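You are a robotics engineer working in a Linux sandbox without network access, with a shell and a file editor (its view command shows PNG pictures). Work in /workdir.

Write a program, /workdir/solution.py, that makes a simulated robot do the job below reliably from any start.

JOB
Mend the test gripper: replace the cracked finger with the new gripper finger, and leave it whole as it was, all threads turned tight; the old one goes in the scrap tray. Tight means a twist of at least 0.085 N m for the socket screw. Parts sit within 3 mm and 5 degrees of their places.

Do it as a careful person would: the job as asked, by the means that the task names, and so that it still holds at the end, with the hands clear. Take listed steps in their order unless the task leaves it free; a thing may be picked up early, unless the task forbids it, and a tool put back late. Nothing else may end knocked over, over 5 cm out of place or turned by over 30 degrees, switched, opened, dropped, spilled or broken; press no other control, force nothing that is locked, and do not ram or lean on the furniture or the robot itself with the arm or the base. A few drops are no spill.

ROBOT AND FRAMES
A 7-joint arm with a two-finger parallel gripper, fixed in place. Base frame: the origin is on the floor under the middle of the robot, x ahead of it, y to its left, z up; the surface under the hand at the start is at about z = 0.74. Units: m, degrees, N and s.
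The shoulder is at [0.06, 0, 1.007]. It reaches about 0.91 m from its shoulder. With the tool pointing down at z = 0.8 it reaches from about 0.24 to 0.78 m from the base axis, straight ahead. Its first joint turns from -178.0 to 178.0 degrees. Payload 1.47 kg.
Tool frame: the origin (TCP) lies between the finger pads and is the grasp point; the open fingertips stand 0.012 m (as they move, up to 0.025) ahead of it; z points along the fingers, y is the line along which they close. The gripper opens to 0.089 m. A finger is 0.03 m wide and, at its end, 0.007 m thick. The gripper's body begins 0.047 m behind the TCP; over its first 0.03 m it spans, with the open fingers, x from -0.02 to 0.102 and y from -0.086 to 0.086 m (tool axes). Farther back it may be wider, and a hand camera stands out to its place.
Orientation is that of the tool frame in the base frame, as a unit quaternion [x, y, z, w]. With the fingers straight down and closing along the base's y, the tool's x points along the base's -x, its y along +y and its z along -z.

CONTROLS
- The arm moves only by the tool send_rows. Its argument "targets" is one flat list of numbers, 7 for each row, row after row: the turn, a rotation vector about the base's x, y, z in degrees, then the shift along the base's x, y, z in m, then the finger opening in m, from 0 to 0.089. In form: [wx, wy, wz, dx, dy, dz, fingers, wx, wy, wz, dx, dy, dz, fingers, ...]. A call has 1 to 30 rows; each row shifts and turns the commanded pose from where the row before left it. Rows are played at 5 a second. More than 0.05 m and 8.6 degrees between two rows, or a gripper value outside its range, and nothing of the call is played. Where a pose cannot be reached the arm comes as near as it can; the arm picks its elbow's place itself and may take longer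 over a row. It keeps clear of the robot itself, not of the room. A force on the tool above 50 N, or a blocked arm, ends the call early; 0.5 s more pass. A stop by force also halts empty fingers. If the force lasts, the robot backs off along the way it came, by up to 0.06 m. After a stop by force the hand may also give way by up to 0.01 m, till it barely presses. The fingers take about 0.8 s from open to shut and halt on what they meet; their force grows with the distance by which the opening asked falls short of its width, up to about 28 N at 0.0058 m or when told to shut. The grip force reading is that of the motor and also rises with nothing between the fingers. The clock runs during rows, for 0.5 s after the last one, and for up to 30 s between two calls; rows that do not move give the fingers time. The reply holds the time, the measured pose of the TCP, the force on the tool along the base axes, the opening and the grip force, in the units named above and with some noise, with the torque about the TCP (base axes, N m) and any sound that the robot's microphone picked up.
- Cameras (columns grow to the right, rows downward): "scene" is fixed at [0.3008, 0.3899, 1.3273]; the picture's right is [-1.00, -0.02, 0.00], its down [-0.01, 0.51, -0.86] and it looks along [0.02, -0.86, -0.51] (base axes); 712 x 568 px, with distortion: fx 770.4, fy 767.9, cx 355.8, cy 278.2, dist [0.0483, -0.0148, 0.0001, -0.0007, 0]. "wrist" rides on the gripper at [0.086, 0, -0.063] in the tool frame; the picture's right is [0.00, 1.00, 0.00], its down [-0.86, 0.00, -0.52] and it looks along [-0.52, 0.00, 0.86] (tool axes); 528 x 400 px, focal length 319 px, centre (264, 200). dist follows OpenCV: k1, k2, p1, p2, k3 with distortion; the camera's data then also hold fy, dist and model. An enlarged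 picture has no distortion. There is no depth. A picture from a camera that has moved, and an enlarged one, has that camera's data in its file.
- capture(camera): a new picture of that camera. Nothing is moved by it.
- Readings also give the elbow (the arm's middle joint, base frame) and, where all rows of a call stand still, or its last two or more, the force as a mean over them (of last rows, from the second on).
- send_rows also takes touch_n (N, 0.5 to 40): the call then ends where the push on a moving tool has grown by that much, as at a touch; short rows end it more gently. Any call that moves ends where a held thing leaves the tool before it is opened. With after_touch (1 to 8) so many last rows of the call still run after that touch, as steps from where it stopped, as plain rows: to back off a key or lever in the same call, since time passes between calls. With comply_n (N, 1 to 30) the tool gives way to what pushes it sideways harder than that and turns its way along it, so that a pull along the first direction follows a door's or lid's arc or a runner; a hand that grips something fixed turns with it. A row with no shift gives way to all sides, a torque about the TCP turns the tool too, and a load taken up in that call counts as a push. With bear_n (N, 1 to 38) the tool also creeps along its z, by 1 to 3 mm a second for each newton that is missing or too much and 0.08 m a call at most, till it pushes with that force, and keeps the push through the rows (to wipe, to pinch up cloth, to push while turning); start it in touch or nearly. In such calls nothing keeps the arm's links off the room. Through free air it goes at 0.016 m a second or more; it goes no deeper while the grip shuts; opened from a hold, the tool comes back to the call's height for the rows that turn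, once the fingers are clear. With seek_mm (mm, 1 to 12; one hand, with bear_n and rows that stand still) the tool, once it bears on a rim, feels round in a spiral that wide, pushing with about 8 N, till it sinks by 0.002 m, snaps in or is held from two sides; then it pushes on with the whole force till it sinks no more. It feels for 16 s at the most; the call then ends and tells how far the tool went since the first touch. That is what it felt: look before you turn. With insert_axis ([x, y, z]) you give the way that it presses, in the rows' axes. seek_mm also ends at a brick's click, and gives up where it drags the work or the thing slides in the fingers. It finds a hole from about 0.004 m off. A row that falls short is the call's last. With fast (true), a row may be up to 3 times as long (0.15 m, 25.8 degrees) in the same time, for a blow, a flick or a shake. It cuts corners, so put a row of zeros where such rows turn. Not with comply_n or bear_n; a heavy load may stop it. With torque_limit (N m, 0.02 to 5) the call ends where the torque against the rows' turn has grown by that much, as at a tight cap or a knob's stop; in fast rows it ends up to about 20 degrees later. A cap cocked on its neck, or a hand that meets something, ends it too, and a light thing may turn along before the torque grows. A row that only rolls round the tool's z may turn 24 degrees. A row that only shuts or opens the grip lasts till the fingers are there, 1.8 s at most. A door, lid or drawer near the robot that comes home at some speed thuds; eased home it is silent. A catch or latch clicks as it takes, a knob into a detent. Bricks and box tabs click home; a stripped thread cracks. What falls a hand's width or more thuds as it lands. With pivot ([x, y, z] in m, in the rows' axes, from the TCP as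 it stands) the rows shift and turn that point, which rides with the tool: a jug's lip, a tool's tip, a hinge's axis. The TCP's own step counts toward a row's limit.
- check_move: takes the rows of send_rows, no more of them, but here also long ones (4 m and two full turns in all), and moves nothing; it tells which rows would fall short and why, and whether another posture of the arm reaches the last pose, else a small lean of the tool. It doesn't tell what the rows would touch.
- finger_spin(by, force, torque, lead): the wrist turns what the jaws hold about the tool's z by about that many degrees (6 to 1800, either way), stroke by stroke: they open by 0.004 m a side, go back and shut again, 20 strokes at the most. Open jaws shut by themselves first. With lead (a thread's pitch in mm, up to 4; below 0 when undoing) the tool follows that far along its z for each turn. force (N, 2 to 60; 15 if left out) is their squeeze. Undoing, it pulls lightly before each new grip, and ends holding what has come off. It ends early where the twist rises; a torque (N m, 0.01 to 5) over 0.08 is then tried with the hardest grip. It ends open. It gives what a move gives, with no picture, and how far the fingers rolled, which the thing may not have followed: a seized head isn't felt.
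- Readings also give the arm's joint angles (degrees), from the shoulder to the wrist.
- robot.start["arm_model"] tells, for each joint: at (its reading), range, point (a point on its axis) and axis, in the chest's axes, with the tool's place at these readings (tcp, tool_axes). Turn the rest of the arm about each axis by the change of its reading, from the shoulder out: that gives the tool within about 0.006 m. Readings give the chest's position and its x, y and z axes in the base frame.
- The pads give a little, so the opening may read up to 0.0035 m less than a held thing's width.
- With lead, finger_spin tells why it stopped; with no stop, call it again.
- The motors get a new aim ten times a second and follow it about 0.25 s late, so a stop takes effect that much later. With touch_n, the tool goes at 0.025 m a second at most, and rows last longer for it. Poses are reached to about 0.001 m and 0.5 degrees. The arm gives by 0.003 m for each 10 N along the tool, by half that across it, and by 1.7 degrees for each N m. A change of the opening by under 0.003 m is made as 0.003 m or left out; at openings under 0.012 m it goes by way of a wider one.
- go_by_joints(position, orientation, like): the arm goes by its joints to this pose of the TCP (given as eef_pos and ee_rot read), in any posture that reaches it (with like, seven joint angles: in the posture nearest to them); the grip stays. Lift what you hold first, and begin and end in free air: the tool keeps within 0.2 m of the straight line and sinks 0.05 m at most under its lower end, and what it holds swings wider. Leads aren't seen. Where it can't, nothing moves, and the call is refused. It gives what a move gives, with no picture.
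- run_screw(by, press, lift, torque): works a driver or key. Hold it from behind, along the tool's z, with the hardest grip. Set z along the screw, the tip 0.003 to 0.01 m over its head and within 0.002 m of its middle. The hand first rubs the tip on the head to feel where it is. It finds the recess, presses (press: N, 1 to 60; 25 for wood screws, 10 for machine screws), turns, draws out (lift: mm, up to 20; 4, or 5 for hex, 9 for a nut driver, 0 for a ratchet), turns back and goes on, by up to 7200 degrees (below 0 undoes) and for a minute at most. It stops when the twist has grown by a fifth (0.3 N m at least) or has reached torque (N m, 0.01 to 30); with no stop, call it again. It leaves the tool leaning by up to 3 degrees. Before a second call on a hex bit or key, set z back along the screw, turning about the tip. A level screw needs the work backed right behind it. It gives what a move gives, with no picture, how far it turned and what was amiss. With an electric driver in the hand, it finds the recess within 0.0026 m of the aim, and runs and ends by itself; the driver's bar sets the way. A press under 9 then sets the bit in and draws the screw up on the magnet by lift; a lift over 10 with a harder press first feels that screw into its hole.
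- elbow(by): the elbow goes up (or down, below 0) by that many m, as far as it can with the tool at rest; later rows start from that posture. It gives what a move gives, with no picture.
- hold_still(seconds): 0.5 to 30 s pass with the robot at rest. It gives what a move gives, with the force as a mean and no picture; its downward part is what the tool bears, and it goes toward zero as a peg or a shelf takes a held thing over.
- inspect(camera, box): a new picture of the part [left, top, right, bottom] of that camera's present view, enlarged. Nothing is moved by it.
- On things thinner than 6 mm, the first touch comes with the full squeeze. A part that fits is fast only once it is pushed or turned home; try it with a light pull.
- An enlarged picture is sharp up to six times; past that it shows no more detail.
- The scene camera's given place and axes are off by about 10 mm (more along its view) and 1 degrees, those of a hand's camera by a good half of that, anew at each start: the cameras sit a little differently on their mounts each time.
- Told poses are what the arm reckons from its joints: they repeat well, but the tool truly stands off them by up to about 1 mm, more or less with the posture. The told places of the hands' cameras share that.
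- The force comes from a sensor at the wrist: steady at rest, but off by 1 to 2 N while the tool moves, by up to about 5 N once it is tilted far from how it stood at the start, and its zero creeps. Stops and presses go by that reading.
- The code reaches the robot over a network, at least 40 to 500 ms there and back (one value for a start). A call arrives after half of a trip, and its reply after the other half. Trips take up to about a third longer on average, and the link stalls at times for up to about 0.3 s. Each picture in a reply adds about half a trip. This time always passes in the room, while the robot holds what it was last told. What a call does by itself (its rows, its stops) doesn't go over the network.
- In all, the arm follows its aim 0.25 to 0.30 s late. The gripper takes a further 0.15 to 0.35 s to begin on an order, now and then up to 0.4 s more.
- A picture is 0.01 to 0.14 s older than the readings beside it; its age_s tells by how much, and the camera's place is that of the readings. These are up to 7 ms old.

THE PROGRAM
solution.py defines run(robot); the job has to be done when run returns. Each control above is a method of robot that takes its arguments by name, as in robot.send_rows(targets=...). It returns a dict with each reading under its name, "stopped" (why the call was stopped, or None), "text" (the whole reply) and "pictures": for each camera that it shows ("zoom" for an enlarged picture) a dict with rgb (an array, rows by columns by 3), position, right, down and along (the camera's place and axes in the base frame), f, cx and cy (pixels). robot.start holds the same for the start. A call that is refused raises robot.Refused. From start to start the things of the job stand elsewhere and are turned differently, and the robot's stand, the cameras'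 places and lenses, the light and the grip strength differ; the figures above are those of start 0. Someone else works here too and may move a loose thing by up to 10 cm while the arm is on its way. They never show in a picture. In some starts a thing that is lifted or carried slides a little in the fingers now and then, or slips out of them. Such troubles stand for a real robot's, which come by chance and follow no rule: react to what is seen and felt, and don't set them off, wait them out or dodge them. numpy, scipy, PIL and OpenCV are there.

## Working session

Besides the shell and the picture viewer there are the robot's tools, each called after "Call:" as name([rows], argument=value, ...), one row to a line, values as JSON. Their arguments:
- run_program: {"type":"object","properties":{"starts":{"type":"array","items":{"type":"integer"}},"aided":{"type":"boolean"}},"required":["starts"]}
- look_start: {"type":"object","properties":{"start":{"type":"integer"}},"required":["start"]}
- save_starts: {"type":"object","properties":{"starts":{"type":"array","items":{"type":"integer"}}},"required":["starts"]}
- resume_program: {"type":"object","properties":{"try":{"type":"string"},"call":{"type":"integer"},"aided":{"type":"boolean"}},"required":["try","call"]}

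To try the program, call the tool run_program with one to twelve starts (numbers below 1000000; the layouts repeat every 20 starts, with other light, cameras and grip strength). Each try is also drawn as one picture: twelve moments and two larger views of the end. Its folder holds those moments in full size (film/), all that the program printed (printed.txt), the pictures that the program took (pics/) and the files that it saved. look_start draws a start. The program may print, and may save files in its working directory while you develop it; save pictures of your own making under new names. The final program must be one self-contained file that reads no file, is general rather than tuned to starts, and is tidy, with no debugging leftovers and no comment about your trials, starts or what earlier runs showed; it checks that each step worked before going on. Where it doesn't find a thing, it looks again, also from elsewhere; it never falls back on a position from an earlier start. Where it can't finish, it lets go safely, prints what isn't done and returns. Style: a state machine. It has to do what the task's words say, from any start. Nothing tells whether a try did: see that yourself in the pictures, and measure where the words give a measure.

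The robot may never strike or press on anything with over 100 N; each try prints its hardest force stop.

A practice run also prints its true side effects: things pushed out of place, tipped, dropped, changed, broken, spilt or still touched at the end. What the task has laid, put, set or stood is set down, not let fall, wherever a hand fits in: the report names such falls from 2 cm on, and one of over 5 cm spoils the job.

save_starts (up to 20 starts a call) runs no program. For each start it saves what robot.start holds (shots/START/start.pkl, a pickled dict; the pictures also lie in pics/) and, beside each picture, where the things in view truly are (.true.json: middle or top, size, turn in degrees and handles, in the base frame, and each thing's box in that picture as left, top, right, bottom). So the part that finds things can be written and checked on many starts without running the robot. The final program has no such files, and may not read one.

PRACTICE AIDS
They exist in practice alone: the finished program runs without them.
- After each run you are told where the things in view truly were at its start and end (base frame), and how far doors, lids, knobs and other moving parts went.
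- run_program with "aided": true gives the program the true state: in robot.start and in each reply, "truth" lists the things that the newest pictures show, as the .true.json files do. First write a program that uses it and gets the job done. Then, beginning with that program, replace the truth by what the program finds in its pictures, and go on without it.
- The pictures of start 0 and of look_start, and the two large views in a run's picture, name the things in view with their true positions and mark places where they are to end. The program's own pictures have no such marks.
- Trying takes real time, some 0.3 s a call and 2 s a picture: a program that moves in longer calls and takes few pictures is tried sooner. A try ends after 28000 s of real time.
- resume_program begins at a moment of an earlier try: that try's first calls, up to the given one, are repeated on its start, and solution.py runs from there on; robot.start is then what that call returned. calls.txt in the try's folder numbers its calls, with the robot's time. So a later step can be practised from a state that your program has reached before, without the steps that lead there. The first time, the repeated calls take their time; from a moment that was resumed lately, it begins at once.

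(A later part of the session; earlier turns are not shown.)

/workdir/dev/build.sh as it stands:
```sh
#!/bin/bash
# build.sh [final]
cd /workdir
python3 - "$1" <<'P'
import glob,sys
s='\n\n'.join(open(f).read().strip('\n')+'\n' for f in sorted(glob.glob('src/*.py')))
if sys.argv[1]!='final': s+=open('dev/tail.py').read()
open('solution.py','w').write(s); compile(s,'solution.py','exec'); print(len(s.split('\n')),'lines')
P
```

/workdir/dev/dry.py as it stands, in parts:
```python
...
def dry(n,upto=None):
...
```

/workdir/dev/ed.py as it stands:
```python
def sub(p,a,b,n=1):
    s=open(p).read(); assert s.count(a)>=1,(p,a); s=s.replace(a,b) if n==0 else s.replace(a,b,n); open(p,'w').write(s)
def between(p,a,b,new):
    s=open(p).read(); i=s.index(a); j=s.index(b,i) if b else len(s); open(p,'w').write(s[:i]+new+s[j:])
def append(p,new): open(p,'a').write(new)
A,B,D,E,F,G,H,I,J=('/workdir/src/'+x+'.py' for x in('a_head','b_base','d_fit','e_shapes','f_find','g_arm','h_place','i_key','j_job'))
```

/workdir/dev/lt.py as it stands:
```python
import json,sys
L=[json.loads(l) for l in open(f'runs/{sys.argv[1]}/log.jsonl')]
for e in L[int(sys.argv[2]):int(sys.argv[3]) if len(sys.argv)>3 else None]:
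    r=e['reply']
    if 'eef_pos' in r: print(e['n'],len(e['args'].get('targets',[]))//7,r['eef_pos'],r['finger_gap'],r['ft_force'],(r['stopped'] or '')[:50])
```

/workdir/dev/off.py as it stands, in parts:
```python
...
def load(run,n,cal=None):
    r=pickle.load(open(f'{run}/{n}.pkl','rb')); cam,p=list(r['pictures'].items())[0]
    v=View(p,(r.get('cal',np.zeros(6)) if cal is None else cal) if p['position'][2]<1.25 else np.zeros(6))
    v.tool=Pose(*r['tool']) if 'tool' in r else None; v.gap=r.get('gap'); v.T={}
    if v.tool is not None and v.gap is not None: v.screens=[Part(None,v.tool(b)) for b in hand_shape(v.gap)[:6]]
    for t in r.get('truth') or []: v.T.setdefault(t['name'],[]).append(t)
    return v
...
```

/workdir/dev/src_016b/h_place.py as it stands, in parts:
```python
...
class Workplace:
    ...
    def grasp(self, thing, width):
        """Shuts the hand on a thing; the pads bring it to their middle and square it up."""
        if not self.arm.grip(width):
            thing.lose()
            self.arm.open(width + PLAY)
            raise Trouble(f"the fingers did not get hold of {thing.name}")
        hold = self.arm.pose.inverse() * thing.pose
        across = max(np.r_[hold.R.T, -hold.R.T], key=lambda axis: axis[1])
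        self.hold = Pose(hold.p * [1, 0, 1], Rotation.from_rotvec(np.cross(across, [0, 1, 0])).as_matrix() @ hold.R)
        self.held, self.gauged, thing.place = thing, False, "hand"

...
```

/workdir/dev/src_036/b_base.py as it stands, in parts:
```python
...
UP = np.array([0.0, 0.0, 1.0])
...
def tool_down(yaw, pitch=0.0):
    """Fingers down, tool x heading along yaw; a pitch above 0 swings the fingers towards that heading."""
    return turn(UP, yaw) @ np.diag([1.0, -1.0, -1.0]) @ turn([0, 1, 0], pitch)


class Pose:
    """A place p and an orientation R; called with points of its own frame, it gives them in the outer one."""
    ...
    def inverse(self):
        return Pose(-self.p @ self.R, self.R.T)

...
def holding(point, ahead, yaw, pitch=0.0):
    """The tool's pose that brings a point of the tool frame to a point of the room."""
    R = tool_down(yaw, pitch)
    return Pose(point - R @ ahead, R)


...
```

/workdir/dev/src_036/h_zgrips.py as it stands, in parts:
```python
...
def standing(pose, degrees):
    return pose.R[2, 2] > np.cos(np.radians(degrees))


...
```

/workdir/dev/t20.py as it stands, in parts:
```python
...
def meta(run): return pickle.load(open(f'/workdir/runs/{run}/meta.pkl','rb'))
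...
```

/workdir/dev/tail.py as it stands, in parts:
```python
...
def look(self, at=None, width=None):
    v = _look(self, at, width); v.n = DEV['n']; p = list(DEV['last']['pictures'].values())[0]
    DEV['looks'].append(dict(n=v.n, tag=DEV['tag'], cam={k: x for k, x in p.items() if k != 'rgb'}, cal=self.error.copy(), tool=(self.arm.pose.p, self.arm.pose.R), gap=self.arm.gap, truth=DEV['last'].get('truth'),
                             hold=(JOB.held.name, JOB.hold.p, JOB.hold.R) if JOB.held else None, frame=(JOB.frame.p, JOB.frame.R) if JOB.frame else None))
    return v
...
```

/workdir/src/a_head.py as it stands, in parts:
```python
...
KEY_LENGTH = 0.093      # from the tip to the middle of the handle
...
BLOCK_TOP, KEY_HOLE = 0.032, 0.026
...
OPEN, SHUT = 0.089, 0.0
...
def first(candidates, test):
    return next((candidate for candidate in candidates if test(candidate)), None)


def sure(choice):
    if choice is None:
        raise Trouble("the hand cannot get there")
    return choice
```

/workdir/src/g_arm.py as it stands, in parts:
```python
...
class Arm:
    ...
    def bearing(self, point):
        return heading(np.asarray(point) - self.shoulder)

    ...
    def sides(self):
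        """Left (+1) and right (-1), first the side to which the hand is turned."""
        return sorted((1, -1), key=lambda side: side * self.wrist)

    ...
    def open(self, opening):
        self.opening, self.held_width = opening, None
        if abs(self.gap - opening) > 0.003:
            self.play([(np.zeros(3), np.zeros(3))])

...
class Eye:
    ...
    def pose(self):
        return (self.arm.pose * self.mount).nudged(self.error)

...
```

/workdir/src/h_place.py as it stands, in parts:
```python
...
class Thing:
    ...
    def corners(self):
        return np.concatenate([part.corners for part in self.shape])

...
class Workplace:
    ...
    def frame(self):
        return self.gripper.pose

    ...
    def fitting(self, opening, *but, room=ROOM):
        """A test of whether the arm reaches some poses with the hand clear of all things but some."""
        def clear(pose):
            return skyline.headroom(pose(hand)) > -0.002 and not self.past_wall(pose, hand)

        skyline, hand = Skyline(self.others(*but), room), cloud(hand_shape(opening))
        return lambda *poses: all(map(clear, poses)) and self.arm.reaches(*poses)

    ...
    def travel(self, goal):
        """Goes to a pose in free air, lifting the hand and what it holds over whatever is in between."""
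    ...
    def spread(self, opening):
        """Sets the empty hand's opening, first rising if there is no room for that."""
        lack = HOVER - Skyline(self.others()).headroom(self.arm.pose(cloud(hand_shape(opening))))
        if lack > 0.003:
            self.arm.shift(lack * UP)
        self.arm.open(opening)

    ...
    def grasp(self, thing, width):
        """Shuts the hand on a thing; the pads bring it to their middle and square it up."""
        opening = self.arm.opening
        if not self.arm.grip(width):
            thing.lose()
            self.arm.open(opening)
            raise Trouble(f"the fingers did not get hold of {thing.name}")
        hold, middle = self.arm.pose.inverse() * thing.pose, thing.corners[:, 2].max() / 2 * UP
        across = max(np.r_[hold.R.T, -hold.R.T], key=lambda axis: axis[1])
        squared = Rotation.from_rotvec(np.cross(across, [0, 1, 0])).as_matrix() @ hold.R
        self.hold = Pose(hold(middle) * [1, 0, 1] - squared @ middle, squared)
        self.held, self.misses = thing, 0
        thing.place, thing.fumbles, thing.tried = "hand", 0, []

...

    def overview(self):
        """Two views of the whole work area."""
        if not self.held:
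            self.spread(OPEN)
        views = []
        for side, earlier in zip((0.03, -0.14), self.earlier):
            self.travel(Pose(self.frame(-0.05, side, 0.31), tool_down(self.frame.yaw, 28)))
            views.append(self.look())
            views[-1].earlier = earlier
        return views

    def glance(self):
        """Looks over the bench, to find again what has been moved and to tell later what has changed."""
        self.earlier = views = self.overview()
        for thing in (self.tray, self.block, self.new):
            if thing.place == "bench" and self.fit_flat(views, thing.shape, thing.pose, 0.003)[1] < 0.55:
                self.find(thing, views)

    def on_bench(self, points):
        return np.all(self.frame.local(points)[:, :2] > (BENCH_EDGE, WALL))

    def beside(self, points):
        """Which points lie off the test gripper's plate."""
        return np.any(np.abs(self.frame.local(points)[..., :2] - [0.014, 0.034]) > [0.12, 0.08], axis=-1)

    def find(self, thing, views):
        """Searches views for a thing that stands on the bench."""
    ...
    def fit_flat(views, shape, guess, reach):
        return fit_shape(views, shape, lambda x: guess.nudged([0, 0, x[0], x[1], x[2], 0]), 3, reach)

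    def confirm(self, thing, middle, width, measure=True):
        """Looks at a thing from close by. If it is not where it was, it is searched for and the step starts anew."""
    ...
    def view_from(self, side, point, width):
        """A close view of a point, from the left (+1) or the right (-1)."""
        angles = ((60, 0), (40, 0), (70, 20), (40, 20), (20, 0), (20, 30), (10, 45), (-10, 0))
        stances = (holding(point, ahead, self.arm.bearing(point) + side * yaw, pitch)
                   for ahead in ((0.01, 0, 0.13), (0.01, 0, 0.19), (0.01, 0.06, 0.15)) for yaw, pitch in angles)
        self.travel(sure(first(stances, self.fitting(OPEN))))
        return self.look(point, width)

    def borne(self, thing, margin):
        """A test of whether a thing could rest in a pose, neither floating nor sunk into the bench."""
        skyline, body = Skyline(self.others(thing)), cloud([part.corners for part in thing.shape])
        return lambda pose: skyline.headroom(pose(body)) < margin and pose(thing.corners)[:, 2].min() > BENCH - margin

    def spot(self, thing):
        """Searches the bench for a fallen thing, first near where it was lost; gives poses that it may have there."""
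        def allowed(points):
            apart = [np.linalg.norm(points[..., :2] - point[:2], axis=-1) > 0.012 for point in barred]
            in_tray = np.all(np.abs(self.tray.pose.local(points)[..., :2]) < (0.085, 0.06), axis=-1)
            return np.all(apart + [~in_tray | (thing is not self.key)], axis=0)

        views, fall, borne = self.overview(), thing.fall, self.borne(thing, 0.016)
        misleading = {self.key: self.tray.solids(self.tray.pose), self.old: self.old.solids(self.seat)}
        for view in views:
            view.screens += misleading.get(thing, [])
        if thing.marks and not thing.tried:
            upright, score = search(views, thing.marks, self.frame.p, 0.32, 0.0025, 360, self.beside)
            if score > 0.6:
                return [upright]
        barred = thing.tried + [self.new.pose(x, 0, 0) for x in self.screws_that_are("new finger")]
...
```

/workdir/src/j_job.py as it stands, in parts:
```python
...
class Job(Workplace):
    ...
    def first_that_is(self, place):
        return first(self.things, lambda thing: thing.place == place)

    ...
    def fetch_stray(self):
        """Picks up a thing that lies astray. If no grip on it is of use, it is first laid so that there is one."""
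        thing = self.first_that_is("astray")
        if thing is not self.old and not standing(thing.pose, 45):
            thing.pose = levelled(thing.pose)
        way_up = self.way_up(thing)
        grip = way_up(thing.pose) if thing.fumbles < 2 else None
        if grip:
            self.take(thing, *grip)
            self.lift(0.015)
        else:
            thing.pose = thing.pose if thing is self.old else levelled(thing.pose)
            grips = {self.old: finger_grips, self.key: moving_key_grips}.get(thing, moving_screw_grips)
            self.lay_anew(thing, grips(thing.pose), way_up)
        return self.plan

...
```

View /workdir/runs/040_start144/film.png

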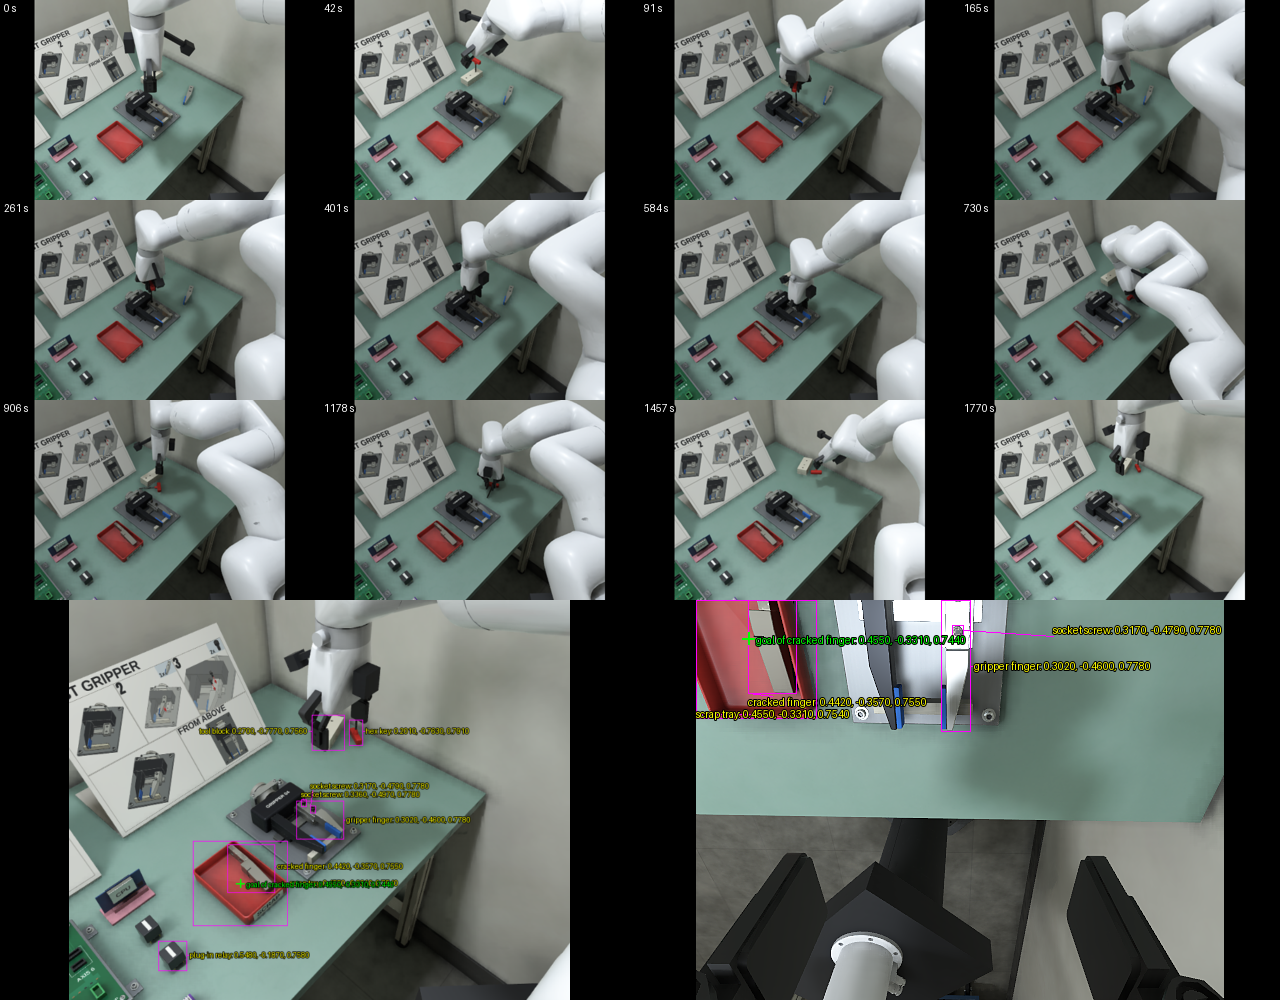

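```bash
cd /workdir; export OMP_NUM_THREADS=1; python3 - <<'E'
import pickle
m=pickle.load(open('/workdir/runs/040_start144/meta.pkl','rb')); print([l['n'] for l in m['looks'] if 425<l['n']<585])
E
python3 dev/lt.py 040_start144 464 508 | cut -c1-130
```

```text
[430, 432, 434, 436, 438, 439, 449, 451, 453, 455, 457, 459, 461, 464, 480, 483, 506, 508, 510, 512, 515, 518, 528, 530, 532, 535, 548, 550, 571, 573, 575, 577, 579, 582]
465 1 [0.3107, -0.6169, 0.8767] 0.0323 [1.5, 1.2, -0.1] 
466 30 [0.3024, -0.5989, 0.8097] 0.0323 [1.2, 1.1, -0.4] 
467 1 [0.3018, -0.5984, 0.8075] 0.0323 [1.3, 1.2, -0.3] 
468 1 [0.302, -0.5984, 0.8069] 0.0323 [1.3, 1.2, -0.2] 
469 2 [0.3011, -0.5992, 0.7863] 0.0323 [1.4, 1.2, -0.1] 
470 5 [0.3008, -0.5993, 0.7663] 0.0323 [1.3, 1.2, -0.1] 
471 1 [0.3009, -0.5994, 0.7665] 0.0182 [1.3, 1.2, 0.0] 
472 4 [0.3006, -0.5991, 0.7819] 0.0182 [1.3, 1.1, -0.6] 
473 22 [0.2671, -0.6352, 0.7884] 0.0182 [1.4, 1.2, -0.5] 
474 4 [0.2646, -0.638, 0.7885] 0.0182 [1.3, 1.2, -0.4] 
475 12 [0.264, -0.6387, 0.7666] 0.0182 [1.1, 1.1, 0.3] stopped in row 10: the force on the tool changed b
476 1 [0.2641, -0.6387, 0.7665] 0.0248 [1.2, 1.3, -0.1] 
477 3 [0.2639, -0.6376, 0.8155] 0.0248 [1.3, 1.3, -0.1] 
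478 1 [0.2642, -0.6378, 0.8164] 0.0888 [1.2, 1.3, -0.1] 
479 11 [0.2883, -0.6031, 0.8786] 0.0888 [1.3, 1.3, -0.2] 
481 19 [0.3036, -0.5964, 0.8786] 0.0888 [1.4, 1.1, 0.0] 
482 0 [0.3036, -0.5964, 0.8789] 0.0888 [1.4, 1.4, -0.3] 
484 1 [0.3037, -0.5964, 0.8788] 0.0195 [1.4, 1.3, -0.3] 
485 13 [0.2286, -0.6235, 0.8115] 0.0195 [1.1, 1.3, -0.2] 
486 0 [0.2283, -0.6236, 0.8116] 0.0195 [0.9, 1.2, -0.4] 
487 2 [0.2271, -0.6247, 0.7917] 0.0195 [1.3, 1.1, 0.1] 
488 1 [0.2283, -0.6232, 0.7917] 0.0195 [1.2, 1.1, -0.2] 
489 1 [0.2272, -0.6243, 0.7917] 0.0195 [1.2, 1.1, -0.2] 
490 1 [0.2284, -0.6244, 0.7917] 0.0195 [1.3, 1.2, -0.2] 
491 1 [0.2279, -0.624, 0.7918] 0.0195 [1.2, 0.8, -0.6] 
492 6 [0.2273, -0.6237, 0.7705] 0.0195 [1.2, 1.2, -0.4] 
493 1 [0.2273, -0.6237, 0.7704] 0.005 [1.1, 1.0, -0.4] 
494 4 [0.2279, -0.6235, 0.7862] 0.005 [1.6, 1.2, -0.7] 
495 30 [0.3122, -0.6691, 0.838] 0.005 [1.2, 1.2, -0.5] 
496 2 [0.3183, -0.6662, 0.8383] 0.005 [1.0, 1.0, -0.5] 
497 18 [0.3314, -0.69, 0.842] 0.005 [1.4, 1.1, -0.7] 
498 1 [0.3312, -0.689, 0.8406] 0.005 [1.2, 1.1, -0.7] 
499 9 [0.3317, -0.6897, 0.8239] 0.005 [1.2, 1.3, -0.6] 
500 7 [0.3318, -0.6898, 0.8061] 0.005 [1.4, 1.1, -0.8] 
501 1 [0.3319, -0.6898, 0.8061] 0.0119 [1.3, 1.2, -0.1] 
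502 3 [0.3633, -0.6666, 0.8374] 0.0119 [0.5, 1.3, -0.5] 
503 1 [0.3634, -0.6667, 0.8376] 0.0884 [1.2, 1.1, -0.2] 
504 29 [0.27, -0.6806, 0.9579] 0.0884 [1.3, 1.5, 0.0] 
505 0 [0.27, -0.6806, 0.958] 0.0884 [1.3, 1.2, -0.2] 
507 13 [0.335, -0.6566, 0.9583] 0.0884 [1.1, 1.2, -0.5] 
```

```bash
cd /workdir; export OMP_NUM_THREADS=1; python3 dev/fv.py 040_start144 4 400 438 449 451 457 459 480 483 506 510 512 528 573
```

```text
(no output)
```

View /workdir/dev/m.png

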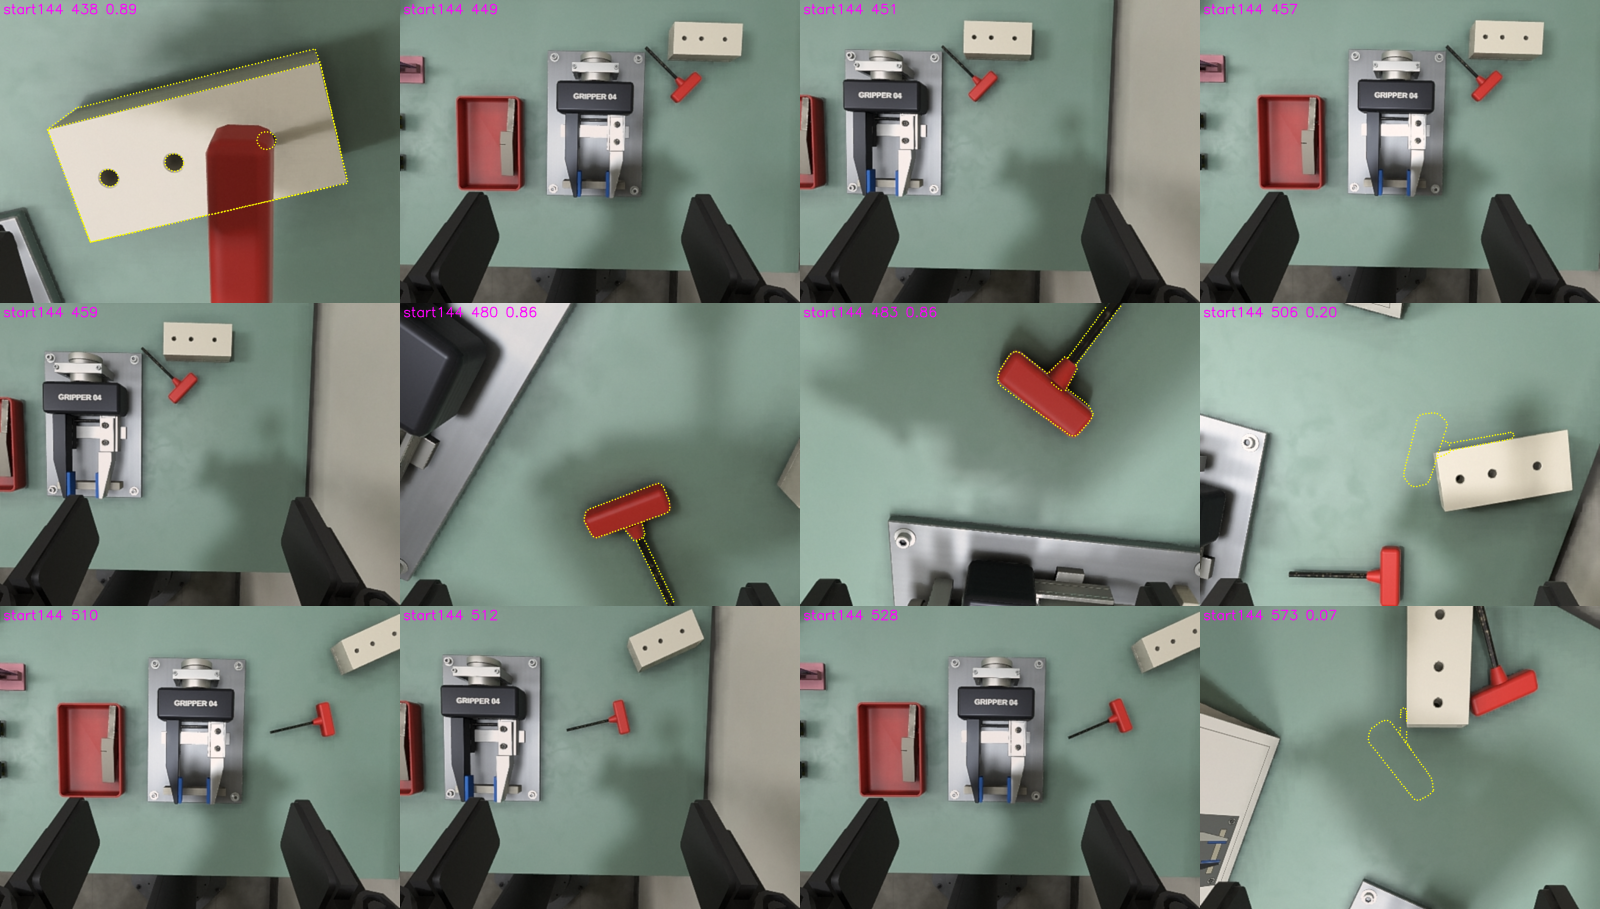

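```bash
cd /workdir; grep -n "FALL = \|Fall = " -A3 src/e_shapes.py | cut -c1-150; grep -n "view_from" src/*.py dev/dry.py dev/rec.py | cut -c1-140; sed -n 1,200p dev/rec.py | cut -c1-220 | head -60
```

```text
116:Fall = namedtuple("Fall", "colour half middle yaws tilts rolls span layings margin")
117:KEY_FALL = Fall("red", (0.024, 0.007), (0, 0, KEY_LENGTH), [0], (0, -20, 20, -45, 45), range(0, 360, 12), 0.24,
118-                [(side * roll, side * 90) for roll in (90, 115, 140, 65, 50) for side in (1, -1)], 0.01)
119:SCREW_FALL = Fall("changed", (0.0035, 0.0035), (0, 0, 0.017), range(0, 360, 20), [0], (0, 50, 82, 180), 0.06,
120-                  [(side * roll, side * 82) for roll in (82, 105, 130, 60) for side in (1, -1)], 0.022)
121:FINGER_FALL = Fall("changed", (0.055, 0.008), (-0.035, 0, 0.009), (0, 180), (0, -14, 14), (0, 90, 180, 270), 0.2,
122-                   [(0, 0), (43, 0), (-43, 0), (90, 90), (-90, -90), (133, 90), (-133, -90), (180, 180)], 0.01)
src/h_place.py:347:    def view_from(self, side, point, width):
src/h_place.py:399:        views = [self.view_from(side, point, fall.span) for side in self.arm.sides()]
dev/dry.py:70:        for side in sorted((1,-1),key=lambda side:side*j.arm.wrist): j.view_from(side,thing.pose(thing.fall.middle),0.1)
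# recovery planning coverage: rec.py kind count layouts...   kind = slip|screw|key|old|new
src=open('/workdir/dev/dry.py').read().rsplit('for n in',1)[0]; exec(src)
import copy,io,contextlib
from multiprocessing import Pool
kind,count=sys.argv[1],int(sys.argv[2]); FRONT,REAR=HOLES
Bot.hold_still=lambda s,seconds: s.reply()
def settle(j,thing,p,yaw,roll):
    sk=Skyline(j.others(thing),0); sk.heights[sk.heights<BENCH+0.0061]+=0
    pts=np.concatenate([cloud([q.corners]) if kind!='screw' else q.corners for q in thing.shape if q.walls is not None]); com={'key':[0,0,0.07],'screw':[0,0,0.0125],'slip':[0,0,0.0125]}.get(kind,[-0.04,0,0.009])
    best=None
    for d in (range(-60,61,3) if kind=='key' else range(-15,16,3) if kind in('old','new') else [0]):
        R=turn(UP,yaw)@(turn([1,0,0],roll+d) if kind not in('old','new') else turn([0,1,0],d)@turn([1,0,0],roll)); P=Pose(p-R@com,R); P=P.shifted(-sk.headroom(P(pts))*UP)
        if best is None or P(com)[2]<best(com)[2]: best=P
    return best,best(com)[2]-BENCH
def one(n):
    rnd=np.random.default_rng(n); out=[]
    with contextlib.redirect_stdout(io.StringIO()): j,bot=dry(n,{'key':'take_screw','screw':'take_screw','slip':'take_screw','old':'take_old','new':'take_new'}[kind])
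    thing={'key':j.key,'screw':j.screws[FRONT],'slip':j.screws[FRONT],'old':j.old,'new':j.new}[kind]
    saved=[(t,t.pose,t.place,t.shape) for t in j.things]; P0=bot.P
    for i in range(count):
        for t,pose,place,shape in saved: t.pose,t.place,t.shape=pose,place,shape
        j.held=j.arm.held_width=None; bot.P=P0; j.arm.note(bot.reply()); bot.bad=[]
        if kind in('screw','slip') and i%2: thing=j.screws[REAR]; j.screws[FRONT].place='new finger'; j.screws[FRONT].pose=None; j.new.shape=finger_shape('blue',[FRONT])
        elif kind in('screw','slip'): thing=j.screws[FRONT]
        goal={'key':j.block.pose.p,'old':j.tray.pose.p}.get(kind,j.new.pose.p)
        while True:
            p=j.frame.p+rnd.uniform(0,1)*(goal-j.frame.p)+rnd.normal(0,float(__import__('os').environ.get('SIG',0.035)),3)*[1,1,0]
            if __import__('os').environ.get('NEAR'): p=j.frame(*rnd.normal([-0.01,0.02],0.06),0)
            roll={'key':[90],'screw':[82,82,82,180],'slip':[82]}.get(kind,[0,0,90,-90,180]); pose,h=settle(j,thing,p,rnd.uniform(-180,180),rnd.choice(roll))
            if h<{'screw':0.016,'key':0.06}.get(kind,0.03) and j.frame.local(pose(thing.corners))[:,0].min()>-0.23 and j.frame.local(pose(thing.corners))[:,1].min()>-0.325: break
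        if kind=='slip':
            bot.P=Pose(p+0.08*UP,tool_down(j.frame.yaw)); bot.gap=bot.width=j.arm.opening=0.0001; j.arm.note(bot.reply()); thing.place='slipped'; thing.fell_at=p
        else: thing.pose,thing.place=pose,'unknown'
        seq=[]; state=j.plan; where=np.round(j.frame.local(pose((thing.corners.min(0)+thing.corners.max(0))/2))*1000).astype(int).tolist(); t0=time.time()
        try:
            while state.__name__ in('plan','check_thing','fetch_stray','stow_key','insert_screw','scrap_old','turn_new','empty_hand','fetch_new') and len(seq)<12:
                bot.tag=state.__name__
                try: state=state()
                except Trouble as e:
                    if 'could not get at' not in str(e) or thing.place!='unknown': raise
                    c=thing.pose(thing.corners); top=c[c[:,2]>c[:,2].max()-0.0015].mean(0); d=(thing.fell_at-top)*[1,1,0]
                    thing.pose=thing.pose.shifted(d+0.012*unit(d)); thing.fell_at=None; seq.append('push'); state=j.plan; continue
                if bot.tag=='empty_hand':
                    pose=thing.pose=thing.lying(bot.P.p*[1,1,0]+BENCH*UP+bot.P.R[:,0]*rnd.normal(0,0.008),bot.P.yaw+rnd.choice([90,-90])+rnd.normal(0,10),82); where=np.round(j.frame.local(pose.p)*1000).astype(int).tolist
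                if bot.tag not in('plan','check_thing'): seq.append(bot.tag[:5])
            res='ok' if len(seq)<12 else 'loop'
        except Trouble as e: res=f'{bot.tag} {e} '+str([f.name+str(f.lineno) for f in traceback.extract_tb(e.__traceback__)][1:-1])
        if __import__("os").environ.get("V"): print(n,where,np.round(pose.R[2],1),seq,res,f"{time.time()-t0:.0f}s",flush=True)
        out.append((res,len(seq),len(bot.bad),f"{n} {where} y{wrap(pose.yaw-j.frame.yaw):.0f} up{np.round(pose.R[2],1).tolist()} {seq} {res} {bot.bad[:1]} nbad {len(bot.bad)} {time.time()-t0:.0f}s",time.time()-t0))
    return out
with Pool(2) as pool: R=sum(pool.map(one,list(map(int,sys.argv[3:])) or range(20),1),[])
print(kind,Counter(r[0] for r in R),Counter(r[1] for r in R if r[0]=='ok'),'bad',sum(r[2]>0 for r in R),'tmax %.0f'%max(r[4] for r in R))
for r in [r for r in R if r[0]!='ok' or r[2] or r[4]>30][:int(__import__('os').environ.get('N',14))]: print(r[3][:260])
```

```bash
cd /workdir; export OMP_NUM_THREADS=1; python3 - <<'E'
exec(open('/workdir/dev/ed.py').read())
sub(H,'''        hold, middle = self.arm.pose.inverse() * thing.pose, thing.corners[:, 2].max() / 2 * UP
''','''        hold = self.arm.pose.inverse() * thing.pose
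        middle = UP * (KEY_LENGTH if thing is self.key else thing.corners[:, 2].max() / 2)
''')
between(H,'    def overview(self):','    def on_bench','''    def overview(self):
        """Two views of the whole work area."""
        if not self.held:
            self.spread(OPEN)
        views = []
        for side, earlier in zip((0.03, -0.14), self.earlier):
            self.travel(Pose(self.frame(-0.05, side, 0.31), tool_down(self.frame.yaw, 28)))
            views.append(self.look())
            views[-1].earlier = earlier
        return views

    def review(self):
        """An overview in which whatever has been moved on the bench is found again."""
        views = self.overview()
        for thing in (self.tray, self.block, self.new):
            if thing.place == "bench" and self.fit_flat(views, thing.shape, thing.pose, 0.003)[1] < 0.55:
                self.find(thing, views)
        return views

    def glance(self):
        """Looks over the bench, and keeps the views to tell later what has changed."""
        self.earlier = self.review()

''')
sub(H,'views, fall, borne = self.overview(), thing.fall, self.borne(thing, 0.016)','views, fall, borne = self.review(), thing.fall, self.borne(thing, 0.016)')
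between(H,'    def view_from(','    def borne(','''    def face(self, point, side):
        """Brings the open hand to where it sees a point from close by, from the left (+1) or the right (-1)."""
        angles = ((60, 0), (40, 0), (70, 20), (40, 20), (20, 0), (20, 30), (10, 45), (-10, 0))
        stances = (holding(point, ahead, self.arm.bearing(point) + side * yaw, pitch)
                   for ahead in ((0.01, 0, 0.13), (0.01, 0, 0.19), (0.01, 0.06, 0.15)) for yaw, pitch in angles)
        self.spread(OPEN)
        self.travel(sure(first(stances, self.fitting(OPEN))))

''')
sub(H,'''        self.spread(OPEN)
        views = [self.view_from(side, point, fall.span) for side in self.arm.sides()]
''','''        views = []
        for side in self.arm.sides():
            self.face(point, side)
            views.append(self.look(point, fall.span))
''')
sub(J,'''        thing = self.first_that_is("astray")
        if thing is not self.old and not standing(thing.pose, 45):
''','''        thing = self.first_that_is("astray")
        if thing is self.key:
            self.face(self.block.pose(0, 0, BLOCK_TOP), self.arm.sides()[0])
            self.confirm(self.block, (0, 0, BLOCK_TOP), 0.15)
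        if thing is not self.old and not standing(thing.pose, 45):
''')
sub('/workdir/dev/dry.py',"j.view_from(side,thing.pose(thing.fall.middle),0.1)","j.face(thing.pose(thing.fall.middle),side)")
E
grep -n "def search" -A3 dev/tail.py | cut -c1-160; dev/build.sh; (time python3 dev/rec.py key 3) 2>&1 | cut -c1-250 | tail -18
```

```text
49:def search(views, marks, *a, **k):
50-    pose, score = _search(views, marks, *a, **k); DEV['score'] = score
51-    if DEV['tag'] != 'check_thing' and len(views) > 1 or marks is GRIPPER_MARKS: note('  search', marks[0][0], round(score, 2))
52-    return pose, score
2230 lines
key Counter({'ok': 60}) Counter({3: 36, 5: 11, 2: 11, 4: 2}) bad 0 tmax 39
1 [23, -34, 39] y100 up[0.0, 0.8, 0.6] ['fetch', 'fetch', 'stow_', 'fetch', 'stow_'] ok [] nbad 0 37s
4 [80, -93, 42] y84 up[0.0, 0.7, -0.7] ['fetch', 'fetch', 'stow_'] ok [] nbad 0 39s
4 [20, -55, 9] y61 up[0.0, 1.0, 0.0] ['fetch', 'fetch', 'stow_'] ok [] nbad 0 37s
4 [176, -93, 36] y-141 up[0.0, 1.0, -0.2] ['fetch', 'fetch', 'stow_'] ok [] nbad 0 35s

real	7m56.217s
user	14m39.788s
sys	0m1.039s
```

```bash
cd /workdir; export OMP_NUM_THREADS=1; ls runs | tail -3; grep -n "def review\|def face\|self.face\|self.review" src/*.py; awk 'length>120' src/*.py; dev/build.sh; python3 dev/dry.py 4 5 12 | cut -c1-160; for s in 137 138 143 145; do echo "== $s"; grep -B9 '!!' runs/040_start$s/notes.txt | cut -c1-130 | tail -22; done
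```

```text
040_start146
040_start147
040_start148
src/h_place.py:298:    def review(self):
src/h_place.py:308:        self.earlier = self.review()
src/h_place.py:353:    def face(self, point, side):
src/h_place.py:373:        views, fall, borne = self.review(), thing.fall, self.borne(thing, 0.016)
src/h_place.py:406:            self.face(point, side)
src/j_job.py:468:            self.face(self.block.pose(0, 0, BLOCK_TOP), self.arm.sides()[0])
2230 lines
4 t792 <15,0> <15,0> finish [] 0 []
5 t868 turn_new <[-0.13 -0.2 ],-120> <0,4> <0,4> finish [] 0 []
12 t846 turn_new <[-0.14  0.  ],-90> <-0,0> <0,0> finish [] 0 []
== 137
[36 t56] TAKE_KEY
[39 t61]    confirm the key's block [98.9, -149.4, 0.0] y-91.6 q0.93
[40 t61]    see_standing_key lean [-1.7, 0.1] s0.98 q1.00 true tilt None
[45 t67]    take the hex key hold [-0.0, 0.0, 92.9] [-0.1, -0.0] pitch 2 
[46 t69] UNDO
[49 t71]    fit_held [-0.0, 0.2, 92.9] was [-0.0, 0.0, 92.9] lean [-0.1, -0.0] q0.90 
[51 t76]    gauge_key [-0.1, 0.2, 93.0]
[53 t77]    aim [-12.9, -0.1, 44.0] q0.99
[57 t82]    swing -75 stiff True tip [0.3, 0.1, 1.3] F[0.5, 0.4, 0.2]
[58 t82] !! Trouble the key did not go into the front screw q0.99 s0.98
== 138
[396 t650]    see_standing_key lean [-0.4, -0.2] s0.97 q0.96 true tilt None
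[399 t656]    stroke stiff True turned 1686 tip [-0.2, -1.2, -0.1] F[-0.1, 0.1, 0.6] T0.0
[404 t660]    do_up T-0.01
[405 t660]    see_key_lean lean [-0.3, -0.0] 
[406 t662] TIGHTEN
[410 t670]    fit_held [2.7, 1.0, 99.5] was [-0.1, -0.0, 99.3] lean [-2.0, 0.0] q0.98 
[412 t674]    gauge_key [2.2, 1.1, 100.5]
[414 t676]    aim [12.9, 0.1, 48.4] q0.77
[421 t684]    swing -75 stiff False tip [0.7, -1.6, 4.7] F[-0.5, -0.9, 3.9]
[422 t685] !! Trouble the key did not go into the rear screw q0.77 s0.97
== 143
[74 t118]    stroke stiff False turned 722 tip [0.5, -0.2, -0.1] F[0.4, -1.2, 2.7] T0.0
[78 t124]    see_standing_key lean [-0.1, 0.0] s0.82 q0.94 true tilt None
[82 t133]    stroke stiff False turned 1089 tip [0.3, -0.4, -0.1] F[0.3, -1.1, 3.2] T-0.01
[86 t139]    see_standing_key lean [-0.1, -0.1] s0.82 q0.94 true tilt None
[90 t148]    stroke stiff False turned 1453 tip [0.5, -0.2, -0.0] F[-0.2, -0.4, 2.1] T0.01
[94 t154]    see_standing_key lean [0.0, -0.0] s0.82 q0.94 true tilt None
[97 t162]    stroke stiff False turned 1817 tip [0.6, 0.1, -0.3] F[0.1, -0.3, 3.5] T0.01
[98 t162]    see_key_lean lean [0.1, -0.0] 
[99 t163] UNDO
[103 t174] !! Dropped it slipped out of the fingers q0.94 s0.82
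--
[139 t257]    probe 0.5
[140 t259]    probe 0.5
[141 t261]    probe 0.3
[142 t264]    probe 0.6
[143 t266]    probe 0.3
[144 t268]    probe 0.2
[145 t271]    probe 0.2
[146 t272] PUT_DOWN
[152 t286]    lay [-50.0, -281.0, 8.0] y0
[152 t286] !! Trouble the key did not go into its block q0.98 s0.23
== 145
[153 t283]    see_key_lean lean [0.5, 0.0] 
[154 t285] UNDO
[159 t289]    fit_held [0.5, -0.6, 93.0] was [-0.4, -0.0, 93.0] lean [-0.1, -0.0] q0.99 
[161 t295]    gauge_key [0.5, -0.6, 93.0]
[163 t297]    aim [12.8, -0.4, 44.0] q1.00
[167 t304]    swing -75 stiff False tip [1.9, -0.1, -0.1] F[-0.5, 0.6, 2.8]
[177 t319]    swing -75 stiff False tip [2.5, -0.7, -0.1] F[0.4, 0.9, 3.1]
[185 t331]    swing -75 stiff True tip [-0.2, 0.4, 0.2] F[0.1, -0.2, 0.1]
[190 t340]    swing -75 stiff False tip [1.3, -1.6, 3.9] F[0.1, -0.1, 4.4]
[191 t341] !! Trouble the key did not go into the rear screw q1.00 s0.99
```

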